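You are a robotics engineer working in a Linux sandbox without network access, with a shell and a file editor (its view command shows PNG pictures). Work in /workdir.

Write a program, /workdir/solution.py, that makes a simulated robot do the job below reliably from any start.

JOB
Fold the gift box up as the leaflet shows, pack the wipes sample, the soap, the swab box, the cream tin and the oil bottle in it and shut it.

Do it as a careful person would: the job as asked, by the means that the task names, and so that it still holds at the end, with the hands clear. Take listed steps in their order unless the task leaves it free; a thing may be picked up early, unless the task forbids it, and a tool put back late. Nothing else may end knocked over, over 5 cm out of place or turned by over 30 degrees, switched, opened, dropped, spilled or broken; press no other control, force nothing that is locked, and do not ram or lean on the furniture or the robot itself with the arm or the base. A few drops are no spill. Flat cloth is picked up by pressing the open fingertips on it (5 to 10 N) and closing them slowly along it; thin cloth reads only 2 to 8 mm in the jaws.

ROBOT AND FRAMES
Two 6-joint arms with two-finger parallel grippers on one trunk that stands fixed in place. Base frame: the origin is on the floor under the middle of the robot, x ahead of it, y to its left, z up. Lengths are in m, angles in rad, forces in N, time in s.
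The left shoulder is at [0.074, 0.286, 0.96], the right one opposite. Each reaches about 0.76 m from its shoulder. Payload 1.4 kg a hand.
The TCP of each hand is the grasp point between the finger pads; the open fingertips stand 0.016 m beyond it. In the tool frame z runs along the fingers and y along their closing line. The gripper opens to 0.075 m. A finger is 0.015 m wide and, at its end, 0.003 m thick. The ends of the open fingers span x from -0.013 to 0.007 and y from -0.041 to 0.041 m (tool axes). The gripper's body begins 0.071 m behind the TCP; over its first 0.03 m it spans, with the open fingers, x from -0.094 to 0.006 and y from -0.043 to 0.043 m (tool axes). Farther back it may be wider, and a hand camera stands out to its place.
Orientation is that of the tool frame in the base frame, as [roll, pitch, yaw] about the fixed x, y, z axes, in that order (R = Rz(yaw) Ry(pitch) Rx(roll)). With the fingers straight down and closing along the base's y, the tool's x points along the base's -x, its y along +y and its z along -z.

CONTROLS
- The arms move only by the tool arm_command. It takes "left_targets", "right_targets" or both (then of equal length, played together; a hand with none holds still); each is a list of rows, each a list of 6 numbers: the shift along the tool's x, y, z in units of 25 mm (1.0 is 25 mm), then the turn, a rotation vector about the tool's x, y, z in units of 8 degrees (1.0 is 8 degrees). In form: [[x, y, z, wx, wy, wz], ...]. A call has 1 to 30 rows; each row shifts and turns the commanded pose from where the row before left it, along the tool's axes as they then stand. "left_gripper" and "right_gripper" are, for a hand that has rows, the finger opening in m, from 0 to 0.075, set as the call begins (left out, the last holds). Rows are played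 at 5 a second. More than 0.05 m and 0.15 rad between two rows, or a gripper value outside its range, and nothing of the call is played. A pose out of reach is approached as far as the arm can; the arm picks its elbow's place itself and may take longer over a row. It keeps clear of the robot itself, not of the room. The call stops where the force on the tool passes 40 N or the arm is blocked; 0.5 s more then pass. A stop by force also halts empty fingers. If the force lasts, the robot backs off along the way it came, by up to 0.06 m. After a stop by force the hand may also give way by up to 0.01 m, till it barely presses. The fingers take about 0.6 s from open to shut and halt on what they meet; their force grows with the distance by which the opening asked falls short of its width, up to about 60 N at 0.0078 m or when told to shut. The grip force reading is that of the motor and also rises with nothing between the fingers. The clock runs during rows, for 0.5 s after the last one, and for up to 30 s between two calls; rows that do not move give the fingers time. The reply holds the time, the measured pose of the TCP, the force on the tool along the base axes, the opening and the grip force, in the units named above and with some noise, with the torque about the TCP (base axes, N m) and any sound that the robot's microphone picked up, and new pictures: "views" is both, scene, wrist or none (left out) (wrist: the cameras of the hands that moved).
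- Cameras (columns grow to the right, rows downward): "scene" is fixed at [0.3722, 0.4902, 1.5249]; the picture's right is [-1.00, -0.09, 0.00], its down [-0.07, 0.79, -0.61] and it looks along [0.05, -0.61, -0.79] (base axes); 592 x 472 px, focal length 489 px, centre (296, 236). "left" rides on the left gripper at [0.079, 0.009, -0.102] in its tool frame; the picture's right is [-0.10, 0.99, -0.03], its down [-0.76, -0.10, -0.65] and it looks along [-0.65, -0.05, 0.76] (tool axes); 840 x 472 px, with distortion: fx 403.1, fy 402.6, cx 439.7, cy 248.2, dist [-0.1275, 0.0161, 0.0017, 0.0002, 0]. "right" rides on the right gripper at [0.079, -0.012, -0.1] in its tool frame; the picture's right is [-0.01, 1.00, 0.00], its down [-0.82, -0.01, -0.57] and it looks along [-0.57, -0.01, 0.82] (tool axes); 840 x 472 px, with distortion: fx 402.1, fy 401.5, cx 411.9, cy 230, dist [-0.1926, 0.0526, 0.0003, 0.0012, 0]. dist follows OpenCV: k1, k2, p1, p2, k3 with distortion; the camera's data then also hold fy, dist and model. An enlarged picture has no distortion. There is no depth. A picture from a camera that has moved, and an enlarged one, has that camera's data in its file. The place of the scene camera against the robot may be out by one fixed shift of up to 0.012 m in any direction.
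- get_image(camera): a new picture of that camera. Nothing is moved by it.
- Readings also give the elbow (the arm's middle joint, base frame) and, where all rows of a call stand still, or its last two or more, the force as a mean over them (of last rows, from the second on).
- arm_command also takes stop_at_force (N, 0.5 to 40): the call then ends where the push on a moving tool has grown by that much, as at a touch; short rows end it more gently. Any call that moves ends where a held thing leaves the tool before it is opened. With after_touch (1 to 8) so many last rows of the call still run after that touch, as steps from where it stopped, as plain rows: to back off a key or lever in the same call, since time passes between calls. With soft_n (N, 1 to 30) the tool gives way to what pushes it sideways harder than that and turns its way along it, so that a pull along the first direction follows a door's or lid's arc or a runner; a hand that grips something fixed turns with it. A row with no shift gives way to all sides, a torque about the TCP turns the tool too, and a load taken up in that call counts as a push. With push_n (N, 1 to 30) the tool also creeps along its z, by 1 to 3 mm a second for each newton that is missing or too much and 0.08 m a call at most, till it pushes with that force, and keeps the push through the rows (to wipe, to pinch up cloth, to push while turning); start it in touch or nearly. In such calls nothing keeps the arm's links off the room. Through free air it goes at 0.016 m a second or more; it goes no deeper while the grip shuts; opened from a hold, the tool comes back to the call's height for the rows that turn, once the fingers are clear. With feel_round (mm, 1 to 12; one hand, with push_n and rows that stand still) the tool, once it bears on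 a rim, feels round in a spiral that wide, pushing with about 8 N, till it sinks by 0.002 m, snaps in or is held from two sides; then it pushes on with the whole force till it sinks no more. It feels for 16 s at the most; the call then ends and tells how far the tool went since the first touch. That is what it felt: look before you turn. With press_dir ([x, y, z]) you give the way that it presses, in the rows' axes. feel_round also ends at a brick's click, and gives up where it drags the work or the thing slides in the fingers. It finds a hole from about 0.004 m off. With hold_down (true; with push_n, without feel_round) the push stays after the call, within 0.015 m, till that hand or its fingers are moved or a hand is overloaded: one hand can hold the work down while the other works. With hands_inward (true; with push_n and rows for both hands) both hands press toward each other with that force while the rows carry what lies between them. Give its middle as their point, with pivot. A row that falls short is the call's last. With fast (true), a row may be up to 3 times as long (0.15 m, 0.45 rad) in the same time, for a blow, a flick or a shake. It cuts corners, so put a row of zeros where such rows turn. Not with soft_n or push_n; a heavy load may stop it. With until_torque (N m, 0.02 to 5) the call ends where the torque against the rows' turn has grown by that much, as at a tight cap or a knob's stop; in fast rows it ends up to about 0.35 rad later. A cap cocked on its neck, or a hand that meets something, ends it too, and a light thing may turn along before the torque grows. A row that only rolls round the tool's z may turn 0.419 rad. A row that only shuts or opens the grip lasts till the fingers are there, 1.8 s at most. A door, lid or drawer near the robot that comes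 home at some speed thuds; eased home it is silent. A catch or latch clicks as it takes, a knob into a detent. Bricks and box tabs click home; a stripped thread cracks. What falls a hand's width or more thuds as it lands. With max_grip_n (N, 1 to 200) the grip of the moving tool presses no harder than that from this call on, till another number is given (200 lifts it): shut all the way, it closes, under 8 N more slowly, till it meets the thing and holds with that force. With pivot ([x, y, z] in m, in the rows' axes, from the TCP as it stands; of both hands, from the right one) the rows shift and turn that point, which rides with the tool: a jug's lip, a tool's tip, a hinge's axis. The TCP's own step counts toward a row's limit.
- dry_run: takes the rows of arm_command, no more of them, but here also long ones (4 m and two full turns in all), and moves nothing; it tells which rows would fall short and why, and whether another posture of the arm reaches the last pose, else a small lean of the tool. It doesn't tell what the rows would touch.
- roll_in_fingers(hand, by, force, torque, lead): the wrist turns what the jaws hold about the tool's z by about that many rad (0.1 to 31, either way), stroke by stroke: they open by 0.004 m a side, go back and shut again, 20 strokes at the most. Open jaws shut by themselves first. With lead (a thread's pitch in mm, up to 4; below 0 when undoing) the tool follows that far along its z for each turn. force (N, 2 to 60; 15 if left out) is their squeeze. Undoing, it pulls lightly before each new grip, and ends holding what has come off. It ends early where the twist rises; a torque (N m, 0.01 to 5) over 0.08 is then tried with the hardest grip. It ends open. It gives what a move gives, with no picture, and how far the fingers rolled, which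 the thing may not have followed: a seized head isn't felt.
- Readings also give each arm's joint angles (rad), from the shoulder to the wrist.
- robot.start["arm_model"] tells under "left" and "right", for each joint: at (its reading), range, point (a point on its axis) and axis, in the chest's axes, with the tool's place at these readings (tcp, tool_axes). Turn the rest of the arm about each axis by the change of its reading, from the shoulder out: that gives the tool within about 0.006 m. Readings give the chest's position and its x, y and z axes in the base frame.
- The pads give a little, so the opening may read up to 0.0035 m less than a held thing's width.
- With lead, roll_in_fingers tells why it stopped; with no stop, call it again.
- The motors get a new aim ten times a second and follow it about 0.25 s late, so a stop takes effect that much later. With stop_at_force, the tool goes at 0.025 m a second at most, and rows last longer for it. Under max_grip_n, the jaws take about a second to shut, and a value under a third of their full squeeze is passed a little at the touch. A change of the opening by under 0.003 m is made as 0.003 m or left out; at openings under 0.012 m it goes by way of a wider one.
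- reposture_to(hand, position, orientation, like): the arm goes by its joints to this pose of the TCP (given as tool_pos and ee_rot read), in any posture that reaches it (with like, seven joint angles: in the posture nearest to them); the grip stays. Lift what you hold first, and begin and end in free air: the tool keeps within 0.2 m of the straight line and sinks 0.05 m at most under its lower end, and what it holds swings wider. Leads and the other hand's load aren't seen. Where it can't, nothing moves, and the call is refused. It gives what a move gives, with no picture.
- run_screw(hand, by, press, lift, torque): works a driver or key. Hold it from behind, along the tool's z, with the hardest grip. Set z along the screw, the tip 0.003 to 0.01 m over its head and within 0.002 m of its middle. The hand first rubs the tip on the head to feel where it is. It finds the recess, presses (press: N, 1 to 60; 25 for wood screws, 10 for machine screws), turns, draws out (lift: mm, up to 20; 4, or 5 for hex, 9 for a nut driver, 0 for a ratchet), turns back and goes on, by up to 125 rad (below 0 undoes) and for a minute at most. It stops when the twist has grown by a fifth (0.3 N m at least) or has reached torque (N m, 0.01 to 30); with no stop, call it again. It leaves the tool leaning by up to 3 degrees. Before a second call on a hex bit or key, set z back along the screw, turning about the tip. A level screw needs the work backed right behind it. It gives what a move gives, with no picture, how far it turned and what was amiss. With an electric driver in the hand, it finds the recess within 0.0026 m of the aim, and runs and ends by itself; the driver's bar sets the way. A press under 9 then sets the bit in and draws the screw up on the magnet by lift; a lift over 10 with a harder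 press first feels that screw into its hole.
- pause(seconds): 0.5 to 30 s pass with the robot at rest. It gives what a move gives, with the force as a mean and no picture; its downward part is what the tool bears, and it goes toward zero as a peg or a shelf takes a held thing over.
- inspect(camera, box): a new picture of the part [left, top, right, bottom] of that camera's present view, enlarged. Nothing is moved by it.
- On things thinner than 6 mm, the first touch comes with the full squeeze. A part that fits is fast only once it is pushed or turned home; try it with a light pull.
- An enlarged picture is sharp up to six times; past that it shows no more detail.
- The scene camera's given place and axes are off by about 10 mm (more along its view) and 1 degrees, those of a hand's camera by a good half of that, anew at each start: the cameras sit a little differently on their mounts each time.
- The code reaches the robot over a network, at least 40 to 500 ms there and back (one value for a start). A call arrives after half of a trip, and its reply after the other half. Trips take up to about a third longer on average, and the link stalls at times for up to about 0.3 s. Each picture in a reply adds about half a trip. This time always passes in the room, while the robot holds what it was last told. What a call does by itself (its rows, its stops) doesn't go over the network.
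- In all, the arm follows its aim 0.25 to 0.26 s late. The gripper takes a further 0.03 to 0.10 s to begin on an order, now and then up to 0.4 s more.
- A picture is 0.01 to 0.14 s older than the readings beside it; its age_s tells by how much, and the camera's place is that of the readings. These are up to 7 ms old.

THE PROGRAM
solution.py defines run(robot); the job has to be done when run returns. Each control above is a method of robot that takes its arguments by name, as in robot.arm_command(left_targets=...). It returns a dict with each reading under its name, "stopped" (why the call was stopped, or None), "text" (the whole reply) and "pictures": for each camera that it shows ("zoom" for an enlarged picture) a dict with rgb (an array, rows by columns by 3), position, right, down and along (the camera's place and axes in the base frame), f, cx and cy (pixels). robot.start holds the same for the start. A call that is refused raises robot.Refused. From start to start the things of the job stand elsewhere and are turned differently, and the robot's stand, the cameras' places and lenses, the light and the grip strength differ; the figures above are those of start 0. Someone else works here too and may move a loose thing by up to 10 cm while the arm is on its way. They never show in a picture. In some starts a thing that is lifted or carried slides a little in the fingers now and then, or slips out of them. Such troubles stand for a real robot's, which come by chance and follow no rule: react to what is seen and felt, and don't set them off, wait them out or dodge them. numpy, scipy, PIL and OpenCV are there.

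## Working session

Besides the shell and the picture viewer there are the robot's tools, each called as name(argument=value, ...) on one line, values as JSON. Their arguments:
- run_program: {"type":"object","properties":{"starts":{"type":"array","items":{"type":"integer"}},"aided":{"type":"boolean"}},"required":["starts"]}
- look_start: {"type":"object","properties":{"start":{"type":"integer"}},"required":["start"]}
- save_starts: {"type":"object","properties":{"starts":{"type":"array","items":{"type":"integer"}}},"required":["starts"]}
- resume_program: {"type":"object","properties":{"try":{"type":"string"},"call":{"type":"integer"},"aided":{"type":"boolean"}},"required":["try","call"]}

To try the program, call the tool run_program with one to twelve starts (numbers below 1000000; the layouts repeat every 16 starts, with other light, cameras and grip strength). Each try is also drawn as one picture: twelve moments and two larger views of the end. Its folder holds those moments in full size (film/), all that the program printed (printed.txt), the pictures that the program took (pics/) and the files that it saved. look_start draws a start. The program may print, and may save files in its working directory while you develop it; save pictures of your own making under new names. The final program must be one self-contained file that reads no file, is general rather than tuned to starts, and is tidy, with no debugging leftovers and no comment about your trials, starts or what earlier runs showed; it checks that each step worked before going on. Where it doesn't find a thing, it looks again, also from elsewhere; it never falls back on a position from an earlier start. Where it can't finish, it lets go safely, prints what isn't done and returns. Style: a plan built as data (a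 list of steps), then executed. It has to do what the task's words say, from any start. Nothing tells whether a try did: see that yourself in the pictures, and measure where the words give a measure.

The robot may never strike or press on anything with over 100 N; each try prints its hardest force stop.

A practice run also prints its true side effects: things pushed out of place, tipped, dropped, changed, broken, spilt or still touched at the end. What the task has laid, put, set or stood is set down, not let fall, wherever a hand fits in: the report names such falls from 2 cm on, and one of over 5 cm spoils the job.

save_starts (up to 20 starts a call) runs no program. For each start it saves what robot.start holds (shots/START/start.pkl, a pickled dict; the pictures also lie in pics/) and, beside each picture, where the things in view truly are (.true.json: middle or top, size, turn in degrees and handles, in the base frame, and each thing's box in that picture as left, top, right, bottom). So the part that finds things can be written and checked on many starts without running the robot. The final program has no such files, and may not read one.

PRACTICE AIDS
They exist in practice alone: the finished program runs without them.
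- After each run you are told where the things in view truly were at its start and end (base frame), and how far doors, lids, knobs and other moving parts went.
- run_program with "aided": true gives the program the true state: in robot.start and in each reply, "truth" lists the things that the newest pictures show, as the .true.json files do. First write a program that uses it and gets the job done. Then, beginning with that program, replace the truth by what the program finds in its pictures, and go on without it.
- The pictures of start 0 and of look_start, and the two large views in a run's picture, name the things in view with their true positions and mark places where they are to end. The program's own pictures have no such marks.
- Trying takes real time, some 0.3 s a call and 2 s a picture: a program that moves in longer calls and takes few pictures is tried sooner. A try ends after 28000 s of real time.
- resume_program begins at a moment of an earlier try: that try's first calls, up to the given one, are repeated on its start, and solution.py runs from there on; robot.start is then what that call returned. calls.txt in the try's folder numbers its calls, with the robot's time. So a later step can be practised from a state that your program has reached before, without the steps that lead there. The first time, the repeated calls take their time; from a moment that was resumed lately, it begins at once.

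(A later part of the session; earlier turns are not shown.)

run_program(starts=[16,21,24,28,18,23,26,27], aided=true)

```text
start 16: the program ran to its end; ended at 2085 s after 875 calls; force stops 0; side effects: none; picture: runs/078_start16/film.png
truly, at the start (base frame, m): gift box middle [0.414, 0.071, 0.74], turned -87.0 degrees; wipes sample middle [0.337, -0.27, 0.749], turned 70.0 degrees; gift box inside top [0.416, 0.071, 0.741], turned -87.0 degrees; soap middle [0.511, -0.357, 0.748], turned 128.0 degrees; swab box middle [0.572, -0.136, 0.747], turned 70.0 degrees; cream tin middle [0.36, -0.189, 0.747], turned 3.0 degrees; oil bottle middle [0.437, -0.3, 0.747], turned 75.0 degrees; gift box inner wall middle [0.276, 0.064, 0.74], turned to 0.0 degrees (shut 90.0, open 0.0); gift box wall top middle [0.301, 0.065, 0.74], turned to 0.0 degrees (shut 90.0, open 0.0); gift box front wall middle [0.327, 0.067, 0.74], turned to -0.1 degrees (shut 90.0, open 0.0); gift box right front ear middle [0.332, -0.077, 0.74], turned to -0.0 degrees (shut 90.0, open 0.0); gift box left front ear middle [0.318, 0.21, 0.74], turned to -0.0 degrees (shut 90.0, open 0.0); gift box right side middle [0.421, -0.073, 0.74], turned to -0.0 degrees (shut 90.0, open 0.0); gift box left side middle [0.407, 0.215, 0.74], turned to -0.0 degrees (shut 90.0, open 0.0); gift box back wall middle [0.501, 0.075, 0.74], turned to -0.0 degrees (shut 90.0, open 0.0); gift box right back ear middle [0.507, -0.069, 0.74], turned to 0.0 degrees (shut 90.0, open 0.0)
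truly, at the end (base frame, m): gift box middle [0.441, -0.08, 0.74], turned 30.0 degrees
truly, parts that move: gift box inner wall turns from 90 (shut) to 0 (open) degrees: 0 at the start, 0 to 110.4 on the way, 95 at the end; gift box wall top turns from 90 (shut) to 0 (open) degrees: 0 at the start, 0 to 97.7 on the way, 84 at the end; gift box front wall turns from 90 (shut) to 0 (open) degrees: -0.1 at the start, -0.1 to 90.6 on the way, 89.4 at the end; gift box right front ear turns from 90 (shut) to 0 (open) degrees: -0 at the start, -0.8 to 152.3 on the way, 89.6 at the end; gift box left front ear turns from 90 (shut) to 0 (open) degrees: -0 at the start, -1.3 to 155.1 on the way, 89.6 at the end; gift box right side turns from 90 (shut) to 0 (open) degrees: -0 at the start, -0.1 to 132.3 on the way, 89.8 at the end; gift box left side turns from 90 (shut) to 0 (open) degrees: -0 at the start, -0.1 to 132 on the way, 89.8 at the end; gift box back wall turns from 90 (shut) to 0 (open) degrees: -0 at the start, -3.5 to 90.7 on the way, 87.4 at the end

start 21: the program ran to its end; ended at 2371 s after 905 calls; force stops 0; side effects: none; picture: runs/078_start21/film.png
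truly, at the start (base frame, m): gift box middle [0.394, 0.336, 0.738], turned -9.0 degrees; wipes sample middle [0.413, -0.049, 0.747], turned -55.0 degrees; gift box inside top [0.394, 0.337, 0.739], turned -9.0 degrees; soap middle [0.509, -0.054, 0.746], turned -83.0 degrees; swab box middle [0.396, 0.087, 0.745], turned 14.0 degrees; cream tin middle [0.468, -0.131, 0.745], turned 13.0 degrees; oil bottle middle [0.253, -0.049, 0.745], turned 116.0 degrees; gift box wall top middle [0.376, 0.225, 0.738], turned to 0.0 degrees (shut 90.0, open 0.0); gift box inner wall middle [0.372, 0.2, 0.738], turned to 0.0 degrees (shut 90.0, open 0.0); gift box front wall middle [0.38, 0.25, 0.738], turned to -0.1 degrees (shut 90.0, open 0.0); gift box left front ear middle [0.237, 0.27, 0.738], turned to -0.0 degrees (shut 90.0, open 0.0); gift box left side middle [0.251, 0.358, 0.738], turned to -0.0 degrees (shut 90.0, open 0.0); gift box right front ear middle [0.522, 0.225, 0.738], turned to -0.0 degrees (shut 90.0, open 0.0); gift box back wall middle [0.407, 0.421, 0.738], turned to -0.0 degrees (shut 90.0, open 0.0); gift box left back ear middle [0.265, 0.443, 0.738], turned to 0.0 degrees (shut 90.0, open 0.0); gift box right side middle [0.536, 0.313, 0.738], turned to -0.0 degrees (shut 90.0, open 0.0)
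truly, at the end (base frame, m): gift box middle [0.362, 0.105, 0.738], turned -169.0 degrees; gift box inside top [0.362, 0.104, 0.739], turned -169.0 degrees; tub nozzle middle [0.28, 0.604, 0.749], turned -126.0 degrees; wipes roll middle [0.331, 0.765, 0.778], turned -58.0 degrees; tub nozzle middle [0.425, 0.661, 0.749], turned -33.0 degrees; wipes roll middle [0.414, 0.763, 0.778], turned -128.0 degrees; gift box wall top middle [0.35, 0.165, 0.783], turned to 85.9 degrees (shut 90.0, open 0.0); gift box front wall middle [0.349, 0.168, 0.76], turned to 89.4 degrees (shut 90.0, open 0.0); wipes roll middle [0.48, 0.766, 0.778], turned -128.0 degrees; tub nozzle middle [0.534, 0.647, 0.749], turned -128.0 degrees; gift box inner wall middle [0.351, 0.161, 0.761], turned to 93.1 degrees (shut 90.0, open 0.0)
truly, parts that move: gift box wall top turns from 90 (shut) to 0 (open) degrees: 0 at the start, 0 to 97 on the way, 85.9 at the end; gift box inner wall turns from 90 (shut) to 0 (open) degrees: 0 at the start, 0 to 108.4 on the way, 93.1 at the end; gift box front wall turns from 90 (shut) to 0 (open) degrees: -0.1 at the start, -3.5 to 89.9 on the way, 89.4 at the end; gift box left front ear turns from 90 (shut) to 0 (open) degrees: -0 at the start, -0 to 150.6 on the way, 89.6 at the end; gift box left side turns from 90 (shut) to 0 (open) degrees: -0 at the start, -0.1 to 131.7 on the way, 89.8 at the end; gift box right front ear turns from 90 (shut) to 0 (open) degrees: -0 at the start, -0 to 156.9 on the way, 89.6 at the end; gift box back wall turns from 90 (shut) to 0 (open) degrees: -0 at the start, -0.3 to 90.7 on the way, 87.4 at the end; gift box left back ear turns from 90 (shut) to 0 (open) degrees: 0 at the start, -1.6 to 155.9 on the way,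 89.4 at the end

start 24: the program ran to its end; ended at 2371 s after 983 calls; force stops 0; side effects: none; picture: runs/078_start24/film.png
truly, at the start (base frame, m): gift box middle [0.485, 0.191, 0.748], turned 108.0 degrees; wipes sample middle [0.638, -0.014, 0.757], turned 174.0 degrees; gift box inside top [0.484, 0.19, 0.749], turned 108.0 degrees; soap middle [0.504, -0.229, 0.756], turned 45.0 degrees; swab box middle [0.553, -0.115, 0.755], turned 104.0 degrees; cream tin middle [0.461, -0.123, 0.755], turned -162.0 degrees; oil bottle middle [0.354, -0.14, 0.755], turned 111.0 degrees; gift box lid middle [0.325, 0.139, 0.748], turned to 0.1 degrees (shut 90.0, open 0.0); gift box lid flap middle [0.252, 0.116, 0.748], turned to -0.0 degrees (shut 90.0, open 0.0); gift box back wall middle [0.403, 0.164, 0.748], turned to -0.0 degrees (shut 90.0, open 0.0); gift box left lid wing middle [0.363, 0.011, 0.748], turned to 0.0 degrees (shut 90.0, open 0.0); gift box right lid wing middle [0.282, 0.266, 0.748], turned to 0.0 degrees (shut 90.0, open 0.0); gift box left back ear middle [0.447, 0.027, 0.748], turned to 0.0 degrees (shut 90.0, open 0.0); gift box right back ear middle [0.359, 0.301, 0.748], turned to 0.0 degrees (shut 90.0, open 0.0); gift box left side middle [0.529, 0.053, 0.748], turned to -0.0 degrees (shut 90.0, open 0.0); gift box right side middle [0.441, 0.328, 0.748], turned to -0.0 degrees (shut 90.0, open 0.0)
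truly, at the end (base frame, m): gift box middle [0.372, 0.054, 0.748], turned -10.0 degrees
truly, parts that move: gift box lid turns from 90 (shut) to 0 (open) degrees: 0.1 at the start, -3.7 to 95.8 on the way, 95.8 at the end; gift box lid flap turns from 90 (shut) to 0 (open) degrees: -0 at the start, -0 to 109.4 on the way, 83.8 at the end; gift box back wall turns from 90 (shut) to 0 (open) degrees: -0 at the start, -0.5 to 90.7 on the way, 87.4 at the end; gift box left lid wing turns from 90 (shut) to 0 (open) degrees: 0 at the start, 0 to 160 on the way, 94 at the end; gift box right lid wing turns from 90 (shut) to 0 (open) degrees: 0 at the start, 0 to 161.4 on the way, 94.9 at the end; gift box left back ear turns from 90 (shut) to 0 (open) degrees: 0 at the start, -0.5 to 158.2 on the way, 89.5 at the end; gift box right back ear turns from 90 (shut) to 0 (open) degrees: 0 at the start, -0.6 to 157 on the way, 89.5 at the end; gift box left side turns from 90 (shut) to 0 (open) degrees: -0 at the start, -0 to 132 on the way, 89.8 at the end

start 28: the program ran to its end; ended at 2325 s after 958 calls; force stops 0; side effects: none; picture: runs/078_start28/film.png
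truly, at the start (base frame, m): gift box middle [0.418, 0.302, 0.747], turned -73.0 degrees; wipes sample middle [0.454, -0.078, 0.757], turned 75.0 degrees; gift box inside top [0.42, 0.302, 0.749], turned -73.0 degrees; soap middle [0.464, 0.017, 0.756], turned 16.0 degrees; swab box middle [0.276, -0.136, 0.755], turned -108.0 degrees; cream tin middle [0.353, -0.214, 0.755], turned -71.0 degrees; oil bottle middle [0.36, 0.036, 0.755], turned 110.0 degrees; gift box wall top middle [0.31, 0.268, 0.747], turned to 0.0 degrees (shut 90.0, open 0.0); gift box inner wall middle [0.286, 0.26, 0.747], turned to 0.0 degrees (shut 90.0, open 0.0); gift box front wall middle [0.335, 0.276, 0.747], turned to -0.1 degrees (shut 90.0, open 0.0); gift box right front ear middle [0.376, 0.138, 0.747], turned to -0.0 degrees (shut 90.0, open 0.0); gift box right side middle [0.461, 0.164, 0.747], turned to -0.0 degrees (shut 90.0, open 0.0); gift box left front ear middle [0.29, 0.412, 0.747], turned to -0.0 degrees (shut 90.0, open 0.0); gift box back wall middle [0.501, 0.328, 0.747], turned to -0.0 degrees (shut 90.0, open 0.0); gift box left side middle [0.375, 0.439, 0.747], turned to -0.0 degrees (shut 90.0, open 0.0); gift box right back ear middle [0.543, 0.19, 0.747], turned to 0.0 degrees (shut 90.0, open 0.0)
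truly, at the end (base frame, m): gift box middle [0.35, 0.122, 0.747], turned -155.0 degrees; gift box inside top [0.351, 0.12, 0.749], turned -155.0 degrees; tub nozzle middle [0.233, 0.561, 0.759], turned -141.0 degrees; wipes roll middle [0.299, 0.63, 0.787], turned -97.0 degrees; tub nozzle middle [0.361, 0.538, 0.759], turned -65.0 degrees; wipes roll middle [0.377, 0.708, 0.787], turned -92.0 degrees; wipes roll middle [0.449, 0.718, 0.787], turned -130.0 degrees; tub nozzle middle [0.49, 0.632, 0.759], turned -62.0 degrees; gift box wall top middle [0.325, 0.177, 0.793], turned to 83.2 degrees (shut 90.0, open 0.0); gift box front wall middle [0.323, 0.18, 0.77], turned to 89.4 degrees (shut 90.0, open 0.0); gift box inner wall middle [0.326, 0.174, 0.771], turned to 95.8 degrees (shut 90.0, open 0.0); gift box lid flap middle [0.328, 0.17, 0.767], turned to 83.8 degrees (shut 90.0, open 0.0)
truly, parts that move: gift box wall top turns from 90 (shut) to 0 (open) degrees: 0 at the start, 0 to 97.7 on the way, 83.2 at the end; gift box inner wall turns from 90 (shut) to 0 (open) degrees: 0 at the start, 0 to 110.2 on the way, 95.8 at the end; gift box front wall turns from 90 (shut) to 0 (open) degrees: -0.1 at the start, -0.1 to 92.1 on the way, 89.4 at the end; gift box right front ear turns from 90 (shut) to 0 (open) degrees: -0 at the start, -0.8 to 153.7 on the way, 89.6 at the end; gift box right side turns from 90 (shut) to 0 (open) degrees: -0 at the start, -0.1 to 132 on the way, 91.6 at the end; gift box left front ear turns from 90 (shut) to 0 (open) degrees: -0 at the start, -0.7 to 152.5 on the way, 89.6 at the end; gift box back wall turns from 90 (shut) to 0 (open) degrees: -0 at the start, -3.7 to 90.6 on the way, 87.4 at the end; gift box left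 side turns from 90 (shut) to 0 (open) degrees: -0 at the start, -0 to 132.1 on the way, 89.8 at the end

start 18: the program ran to its end; ended at 2231 s after 881 calls; force stops 0; side effects: none; picture: runs/078_start18/film.png
truly, at the start (base frame, m): gift box middle [0.367, 0.252, 0.75], turned -23.0 degrees; wipes sample middle [0.339, 0.049, 0.759], turned -179.0 degrees; gift box inside top [0.368, 0.254, 0.751], turned -23.0 degrees; soap middle [0.25, -0.024, 0.758], turned 168.0 degrees; swab box middle [0.387, -0.071, 0.757], turned 21.0 degrees; cream tin middle [0.508, -0.006, 0.757], turned 115.0 degrees; oil bottle middle [0.303, -0.094, 0.757], turned 102.0 degrees; gift box front wall middle [0.333, 0.172, 0.75], turned to -0.1 degrees (shut 90.0, open 0.0); gift box wall top middle [0.323, 0.149, 0.75], turned to 0.0 degrees (shut 90.0, open 0.0); gift box inner wall middle [0.313, 0.125, 0.75], turned to 0.0 degrees (shut 90.0, open 0.0); gift box back wall middle [0.401, 0.332, 0.75], turned to -0.0 degrees (shut 90.0, open 0.0); gift box left front ear middle [0.2, 0.227, 0.75], turned to -0.0 degrees (shut 90.0, open 0.0); gift box right front ear middle [0.465, 0.114, 0.75], turned to -0.0 degrees (shut 90.0, open 0.0); gift box left side middle [0.235, 0.309, 0.75], turned to -0.0 degrees (shut 90.0, open 0.0); gift box right side middle [0.5, 0.196, 0.75], turned to -0.0 degrees (shut 90.0, open 0.0); gift box left back ear middle [0.269, 0.388, 0.75], turned to 0.0 degrees (shut 90.0, open 0.0)
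truly, at the end (base frame, m): gift box inside top [0.449, 0.169, 0.751], turned 156.0 degrees; tub nozzle middle [0.178, 0.666, 0.761], turned -47.0 degrees; tub nozzle middle [0.329, 0.662, 0.761], turned -125.0 degrees; wipes roll middle [0.227, 0.795, 0.789], turned -99.0 degrees; gift box right side middle [0.339, 0.221, 0.772], turned to 89.7 degrees (shut 90.0, open 0.0); wipes roll middle [0.366, 0.809, 0.789], turned -34.0 degrees; gift box right lid wing middle [0.342, 0.214, 0.775], turned to 96.3 degrees (shut 90.0, open 0.0); tub nozzle middle [0.467, 0.683, 0.761], turned -143.0 degrees; wipes roll middle [0.442, 0.759, 0.789], turned -71.0 degrees
truly, parts that move: gift box front wall turns from 90 (shut) to 0 (open) degrees: -0.1 at the start, -3.6 to 92.1 on the way, 89.4 at the end; gift box wall top turns from 90 (shut) to 0 (open) degrees: 0 at the start, 0 to 98.3 on the way, 83.6 at the end; gift box inner wall turns from 90 (shut) to 0 (open) degrees: 0 at the start, 0 to 110.3 on the way, 95.4 at the end; gift box back wall turns from 90 (shut) to 0 (open) degrees: -0 at the start, -3.3 to 90.7 on the way, 87.4 at the end; gift box left front ear turns from 90 (shut) to 0 (open) degrees: -0 at the start, -0.9 to 154.5 on the way, 89.6 at the end; gift box right front ear turns from 90 (shut) to 0 (open) degrees: -0 at the start, -0 to 154.4 on the way, 89.6 at the end; gift box left side turns from 90 (shut) to 0 (open) degrees: -0 at the start, -0.1 to 132.4 on the way, 89 at the end; gift box right side turns from 90 (shut) to 0 (open) degrees: -0 at the start, -0.1 to 131.9 on the way, 89.7 at the end

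start 23: the program ran to its end; ended at 2149 s after 927 calls; force stops 0; side effects: none; picture: runs/078_start23/film.png
truly, at the start (base frame, m): gift box middle [0.452, 0.218, 0.741], turned -97.0 degrees; wipes sample middle [0.459, -0.239, 0.75], turned -92.0 degrees; gift box inside top [0.454, 0.218, 0.742], turned -97.0 degrees; soap middle [0.592, -0.1, 0.749], turned -77.0 degrees; swab box middle [0.286, -0.206, 0.748], turned 82.0 degrees; cream tin middle [0.323, -0.095, 0.748], turned 174.0 degrees; oil bottle middle [0.348, -0.021, 0.748], turned 66.0 degrees; gift box right front ear middle [0.347, 0.085, 0.741], turned to -0.0 degrees (shut 90.0, open 0.0); gift box right side middle [0.435, 0.075, 0.741], turned to -0.0 degrees (shut 90.0, open 0.0); gift box wall top middle [0.34, 0.231, 0.741], turned to 0.0 degrees (shut 90.0, open 0.0); gift box inner wall middle [0.315, 0.234, 0.741], turned to 0.0 degrees (shut 90.0, open 0.0); gift box front wall middle [0.366, 0.228, 0.741], turned to -0.1 degrees (shut 90.0, open 0.0); gift box right back ear middle [0.521, 0.065, 0.741], turned to 0.0 degrees (shut 90.0, open 0.0); gift box back wall middle [0.538, 0.208, 0.741], turned to -0.0 degrees (shut 90.0, open 0.0); gift box left front ear middle [0.38, 0.371, 0.741], turned to -0.0 degrees (shut 90.0, open 0.0); gift box right lid wing middle [0.606, 0.065, 0.741], turned to 0.0 degrees (shut 90.0, open 0.0)
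truly, at the end (base frame, m): gift box middle [0.423, 0.078, 0.74], turned 36.0 degrees; tub nozzle middle [0.53, 0.526, 0.752], turned -96.0 degrees
truly, parts that move: gift box right front ear turns from 90 (shut) to 0 (open) degrees: -0 at the start, -1.7 to 153 on the way, 89.6 at the end; gift box right side turns from 90 (shut) to 0 (open) degrees: -0 at the start, -0 to 132 on the way, 90.1 at the end; gift box wall top turns from 90 (shut) to 0 (open) degrees: 0 at the start, 0 to 98.4 on the way, 86.2 at the end; gift box inner wall turns from 90 (shut) to 0 (open) degrees: 0 at the start, 0 to 108.3 on the way, 92.9 at the end; gift box front wall turns from 90 (shut) to 0 (open) degrees: -0.1 at the start, -0.1 to 91.6 on the way, 89.4 at the end; gift box right back ear turns from 90 (shut) to 0 (open) degrees: 0 at the start, 0 to 156.1 on the way, 89.4 at the end; gift box back wall turns from 90 (shut) to 0 (open) degrees: -0 at the start, -3.5 to 90.6 on the way, 87.4 at the end; gift box left front ear turns from 90 (shut) to 0 (open) degrees: -0 at the start, -0.5 to 151.6 on the way, 89.6 at the end

start 26: the program ran to its end; ended at 2400 s after 1083 calls; force stops 1, the hardest at 59 N; side effects: none; picture: runs/078_start26/film.png
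truly, at the start (base frame, m): gift box middle [0.395, 0.064, 0.747], turned -47.0 degrees; wipes sample middle [0.275, -0.168, 0.756], turned 165.0 degrees; gift box inside top [0.396, 0.066, 0.748], turned -47.0 degrees; soap middle [0.34, -0.23, 0.755], turned -90.0 degrees; swab box middle [0.426, -0.256, 0.754], turned -140.0 degrees; cream tin middle [0.249, -0.23, 0.754], turned -76.0 degrees; oil bottle middle [0.51, -0.246, 0.754], turned -93.0 degrees; gift box left front ear middle [0.232, 0.109, 0.747], turned to -0.0 degrees (shut 90.0, open 0.0); gift box wall top middle [0.313, -0.012, 0.747], turned to 0.0 degrees (shut 90.0, open 0.0); gift box front wall middle [0.332, 0.005, 0.747], turned to -0.1 degrees (shut 90.0, open 0.0); gift box inner wall middle [0.294, -0.03, 0.747], turned to 0.0 degrees (shut 90.0, open 0.0); gift box left side middle [0.297, 0.17, 0.747], turned to -0.0 degrees (shut 90.0, open 0.0); gift box left back ear middle [0.36, 0.228, 0.747], turned to 0.0 degrees (shut 90.0, open 0.0); gift box back wall middle [0.459, 0.124, 0.747], turned to -0.0 degrees (shut 90.0, open 0.0); gift box right front ear middle [0.428, -0.102, 0.747], turned to -0.0 degrees (shut 90.0, open 0.0); gift box right side middle [0.493, -0.041, 0.747], turned to -0.0 degrees (shut 90.0, open 0.0)
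truly, at the end (base frame, m): gift box middle [0.34, -0.013, 0.746], turned -21.0 degrees; gift box inside top [0.34, -0.011, 0.748], turned -21.0 degrees; tub nozzle middle [0.49, 0.411, 0.758], turned -94.0 degrees
truly, parts that move: gift box left front ear turns from 90 (shut) to 0 (open) degrees: -0 at the start, -1.3 to 156.4 on the way, 89.6 at the end; gift box wall top turns from 90 (shut) to 0 (open) degrees: 0 at the start, 0 to 95.3 on the way, 85.5 at the end; gift box front wall turns from 90 (shut) to 0 (open) degrees: -0.1 at the start, -4.4 to 120.3 on the way, 89.4 at the end; gift box inner wall turns from 90 (shut) to 0 (open) degrees: 0 at the start, -2.2 to 110.3 on the way, 93.6 at the end; gift box left side turns from 90 (shut) to 0 (open) degrees: -0 at the start, -0.1 to 131.8 on the way, 89.8 at the end; gift box left back ear turns from 90 (shut) to 0 (open) degrees: 0 at the start, 0 to 157.9 on the way, 89.4 at the end; gift box back wall turns from 90 (shut) to 0 (open) degrees: -0 at the start, -3.7 to 90.7 on the way, 87.4 at the end; gift box right front ear turns from 90 (shut) to 0 (open) degrees: -0 at the start, -0 to 156.6 on the way, 89.6 at the end

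start 27: the program ran to its end; ended at 1731 s after 751 calls; force stops 1, the hardest at 40 N; side effects: none; picture: runs/078_start27/film.png
truly, at the start (base frame, m): gift box middle [0.465, 0.118, 0.74], turned 4.0 degrees; wipes sample middle [0.37, -0.156, 0.749], turned -147.0 degrees; gift box inside top [0.465, 0.12, 0.741], turned 4.0 degrees; soap middle [0.539, -0.197, 0.748], turned 61.0 degrees; swab box middle [0.269, -0.135, 0.747], turned -178.0 degrees; cream tin middle [0.5, -0.087, 0.747], turned 157.0 degrees; oil bottle middle [0.271, 0.061, 0.747], turned -46.0 degrees; gift box left side middle [0.322, 0.107, 0.74], turned to -0.0 degrees (shut 90.0, open 0.0); gift box left front ear middle [0.329, 0.018, 0.74], turned to -0.0 degrees (shut 90.0, open 0.0); gift box left back ear middle [0.315, 0.193, 0.74], turned to 0.0 degrees (shut 90.0, open 0.0); gift box front wall middle [0.472, 0.031, 0.74], turned to -0.1 degrees (shut 90.0, open 0.0); gift box back wall middle [0.459, 0.204, 0.74], turned to -0.0 degrees (shut 90.0, open 0.0); gift box left lid wing middle [0.319, 0.278, 0.74], turned to 0.0 degrees (shut 90.0, open 0.0); gift box wall top middle [0.474, 0.006, 0.74], turned to 0.0 degrees (shut 90.0, open 0.0); gift box inner wall middle [0.476, -0.02, 0.74], turned to 0.0 degrees (shut 90.0, open 0.0); gift box lid middle [0.452, 0.286, 0.74], turned to 0.1 degrees (shut 90.0, open 0.0)
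truly, at the end (base frame, m): gift box middle [0.376, 0.119, 0.74], turned -7.0 degrees; wipes sample middle [0.37, -0.156, 0.749], turned -147.0 degrees; gift box inside top [0.376, 0.121, 0.741], turned -7.0 degrees; soap middle [0.539, -0.197, 0.748], turned 61.0 degrees; swab box middle [0.269, -0.135, 0.747], turned -178.0 degrees; cream tin middle [0.5, -0.087, 0.747], turned 157.0 degrees; oil bottle middle [0.283, -0.211, 0.747], turned 15.0 degrees; tub nozzle middle [0.308, 0.524, 0.751], turned -53.0 degrees; tub nozzle middle [0.412, 0.508, 0.751], turned -115.0 degrees; gift box left lid wing middle [0.263, 0.304, 0.74], turned to 0.1 degrees (shut 90.0, open 0.0); gift box lid flap middle [0.404, 0.363, 0.74], turned to 0.0 degrees (shut 90.0, open 0.0); wipes roll middle [0.472, 0.671, 0.78], turned -119.0 degrees; gift box lid middle [0.395, 0.286, 0.74], turned to -0.0 degrees (shut 90.0, open 0.0); gift box left back ear middle [0.285, 0.19, 0.765], turned to 92.0 degrees (shut 90.0, open 0.0); wipes roll middle [0.527, 0.606, 0.78], turned -105.0 degrees
truly, parts that move: gift box left side turns from 90 (shut) to 0 (open) degrees: -0 at the start, -0.1 to 132.4 on the way, 83.9 at the end; gift box left front ear turns from 90 (shut) to 0 (open) degrees: -0 at the start, -0 to 151.3 on the way, 85.6 at the end; gift box left back ear turns from 90 (shut) to 0 (open) degrees: 0 at the start, -0.3 to 154.6 on the way, 92 at the end; gift box front wall turns from 90 (shut) to 0 (open) degrees: -0.1 at the start, -4 to 90.4 on the way, 53.1 at the end; gift box back wall turns from 90 (shut) to 0 (open) degrees: -0 at the start, -0.5 to 1.1 on the way, 0 at the end; gift box left lid wing turns from 90 (shut) to 0 (open) degrees: 0 at the start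, 0 to 0.1 on the way, 0.1 at the end; gift box wall top turns from 90 (shut) to 0 (open) degrees: 0 at the start, 0 to 92.2 on the way, 51.4 at the end; gift box inner wall turns from 90 (shut) to 0 (open) degrees: 0 at the start, 0 to 110.8 on the way, 62.1 at the end
```

```bash
cd /workdir; grep "^T\|FAILED\|^S end" runs/078*/out.txt | sed 's/runs.078_start//; s/.out.txt//; s/the commanded pose.*//; s/  */ /g' | cut -c1-150
```

```text
16:T trouble: the fingers do not hold what they should
16:S 301-326 lbe turn [405,93,-103] FAILED
16:S 809-841 lid shut [437,-80,29] bw=52 lid=41 flap=76 FAILED
16:S end [] clock 2085.2 real 2202 cpu 227 MB 299
18:T trouble: the soap is not where it was
18:S 350-369 lbe turn [332,216,-87] FAILED
18:S end [] clock 2231.2 real 2251 cpu 205 MB 305
21:S end [] clock 2370.4 real 2384 cpu 241 MB 305
23:S end [] clock 2148.6 real 2267 cpu 259 MB 307
24:S 449-488 fw bend [450,135,-12] fw=66 ls=64 rs=64 FAILED
24:S 488-509 fw bend [453,141,-12] fw=63 wt=29 iw=8 FAILED
24:T trouble: the card does not give way
24:S 528-571 fw tuck [413,127,-13] fw=67 ls=79 rs=81 FAILED
24:T trouble: the wipes sample is not where it was
24:S 814-856 wipes sample pack [382,117,8] FAILED
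24:S end [] clock 2370.5 real 2382 cpu 269 MB 307
26:T trouble: a move ended early (stopped in row 27 (left hand): the held thing left the tool; 
26:S 431-470 fw bend [408,65,-22] fw=68 wt=-1 ls=65 rs=64 FAILED
26:S 470-488 fw bend [410,67,-20] wt=3 FAILED
26:S 488-506 fw bend [408,66,-20] wt=6 FAILED
26:S 506-527 fw bend [406,67,-20] wt=26 FAILED
26:S 527-545 fw bend [404,66,-20] wt=29 FAILED
26:T trouble: the card does not give way
26:S 563-585 fw tuck [412,93,-21] fw=70 FAILED
26:T trouble: the card does not give way
26:S 585-629 fw tuck [394,102,-12] ls=80 rs=79 FAILED
26:T trouble: a move ended early (stopped in row 5 (right hand): the held thing left the tool; 
26:S 908-923 soap pack [351,0,-20] FAILED
26:T trouble: a move ended early (stopped in row 8 (right hand): the held thing left the tool; 
26:S 957-976 cream tin pack [350,-3,-20] FAILED
26:T trouble: the cream tin is not where it was
26:S 976-1005 cream tin pack [350,-3,-20] FAILED
26:S end [] clock 2399.5 real 2536 cpu 255 MB 300
27:S 487-561 fw tuck [381,118,-6] fw=50 wt=74 iw=41 rs=83 FAILED
27:T trouble: the card does not give way
27:S 561-581 fw tuck [381,119,-6] fw=52 wt=68 iw=45 lfe=96 rfe=88 FAILED
27:T trouble: the card does not give way
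27:S 581-609 fw tuck [381,119,-6] wt=39 iw=72 lfe=93 rfe=83 rbe=86 FAILED
27:T trouble: the card does not give way
27:S 609-635 fw tuck [380,120,-6] wt=60 iw=50 rbe=90 FAILED
27:T trouble: the card does not give way
27:S 635-657 fw tuck [380,121,-6] iw=53 FAILED
27:T trouble: the card does not give way
27:S 657-679 fw tuck [382,121,-6] lfe=89 FAILED
27:T trouble: the card does not give way
27:S 679-703 fw tuck [381,122,-6] wt=65 iw=48 lfe=94 rfe=86 FAILED
27:T trouble: the card does not give way
27:S 703-724 fw tuck [381,123,-6] lfe=86 rfe=91 FAILED
27:T trouble: the card does not give way
27:S 724-747 fw tuck [381,123,-6] rfe=85 FAILED
27:T lost the step does not work
27:S end ['front wall'] clock 1730.7 real 1877 cpu 232 MB 303
28:T trouble: a move ended early (stopped in row 7 (left hand): the held thing left the tool; 
28:S 551-581 rw start [287,147,-45] FAILED
28:T trouble: the soap is not where it was
28:S 581-598 rw start [289,147,-45] FAILED
28:T trouble: a move ended early (stopped in row 4 (left hand): the held thing left the tool; 
28:S 643-675 lw start [283,138,-54] FAILED
28:T trouble: the fingers do not hold what they should
28:S 675-690 lw start [277,118,-61] lid=3 FAILED
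28:S end [] clock 2325.3 real 2412 cpu 256 MB 305
```

```bash
cd /workdir && wc -l src/*.py && ls dev
```

```text
   120 src/a_geom.py
   197 src/b_arm.py
   123 src/c_box.py
   167 src/d_view.py
   202 src/e_room.py
   197 src/ef_track.py
    70 src/eg_gifts.py
   395 src/f_ops.py
   178 src/g_job.py
   215 src/gg_watch.py
   325 src/h_plan.py
   147 src/i_steps.py
  2336 total
__pycache__
a14.py
a14b.py
a14c.py
a14d.py
base.py
blankeval.py
box.py
build
calls.py
data.py
ed.py
feas.py
fit.py
full.py
gifteval.py
giftshow.py
harness.py
hovereval.py
looks.py
mock.py
moved.py
o
ops.py
showmap.py
sol.py
step
top.py
trackeval.py
trackshow.py
tuck.py
work.py
zooms.py
```

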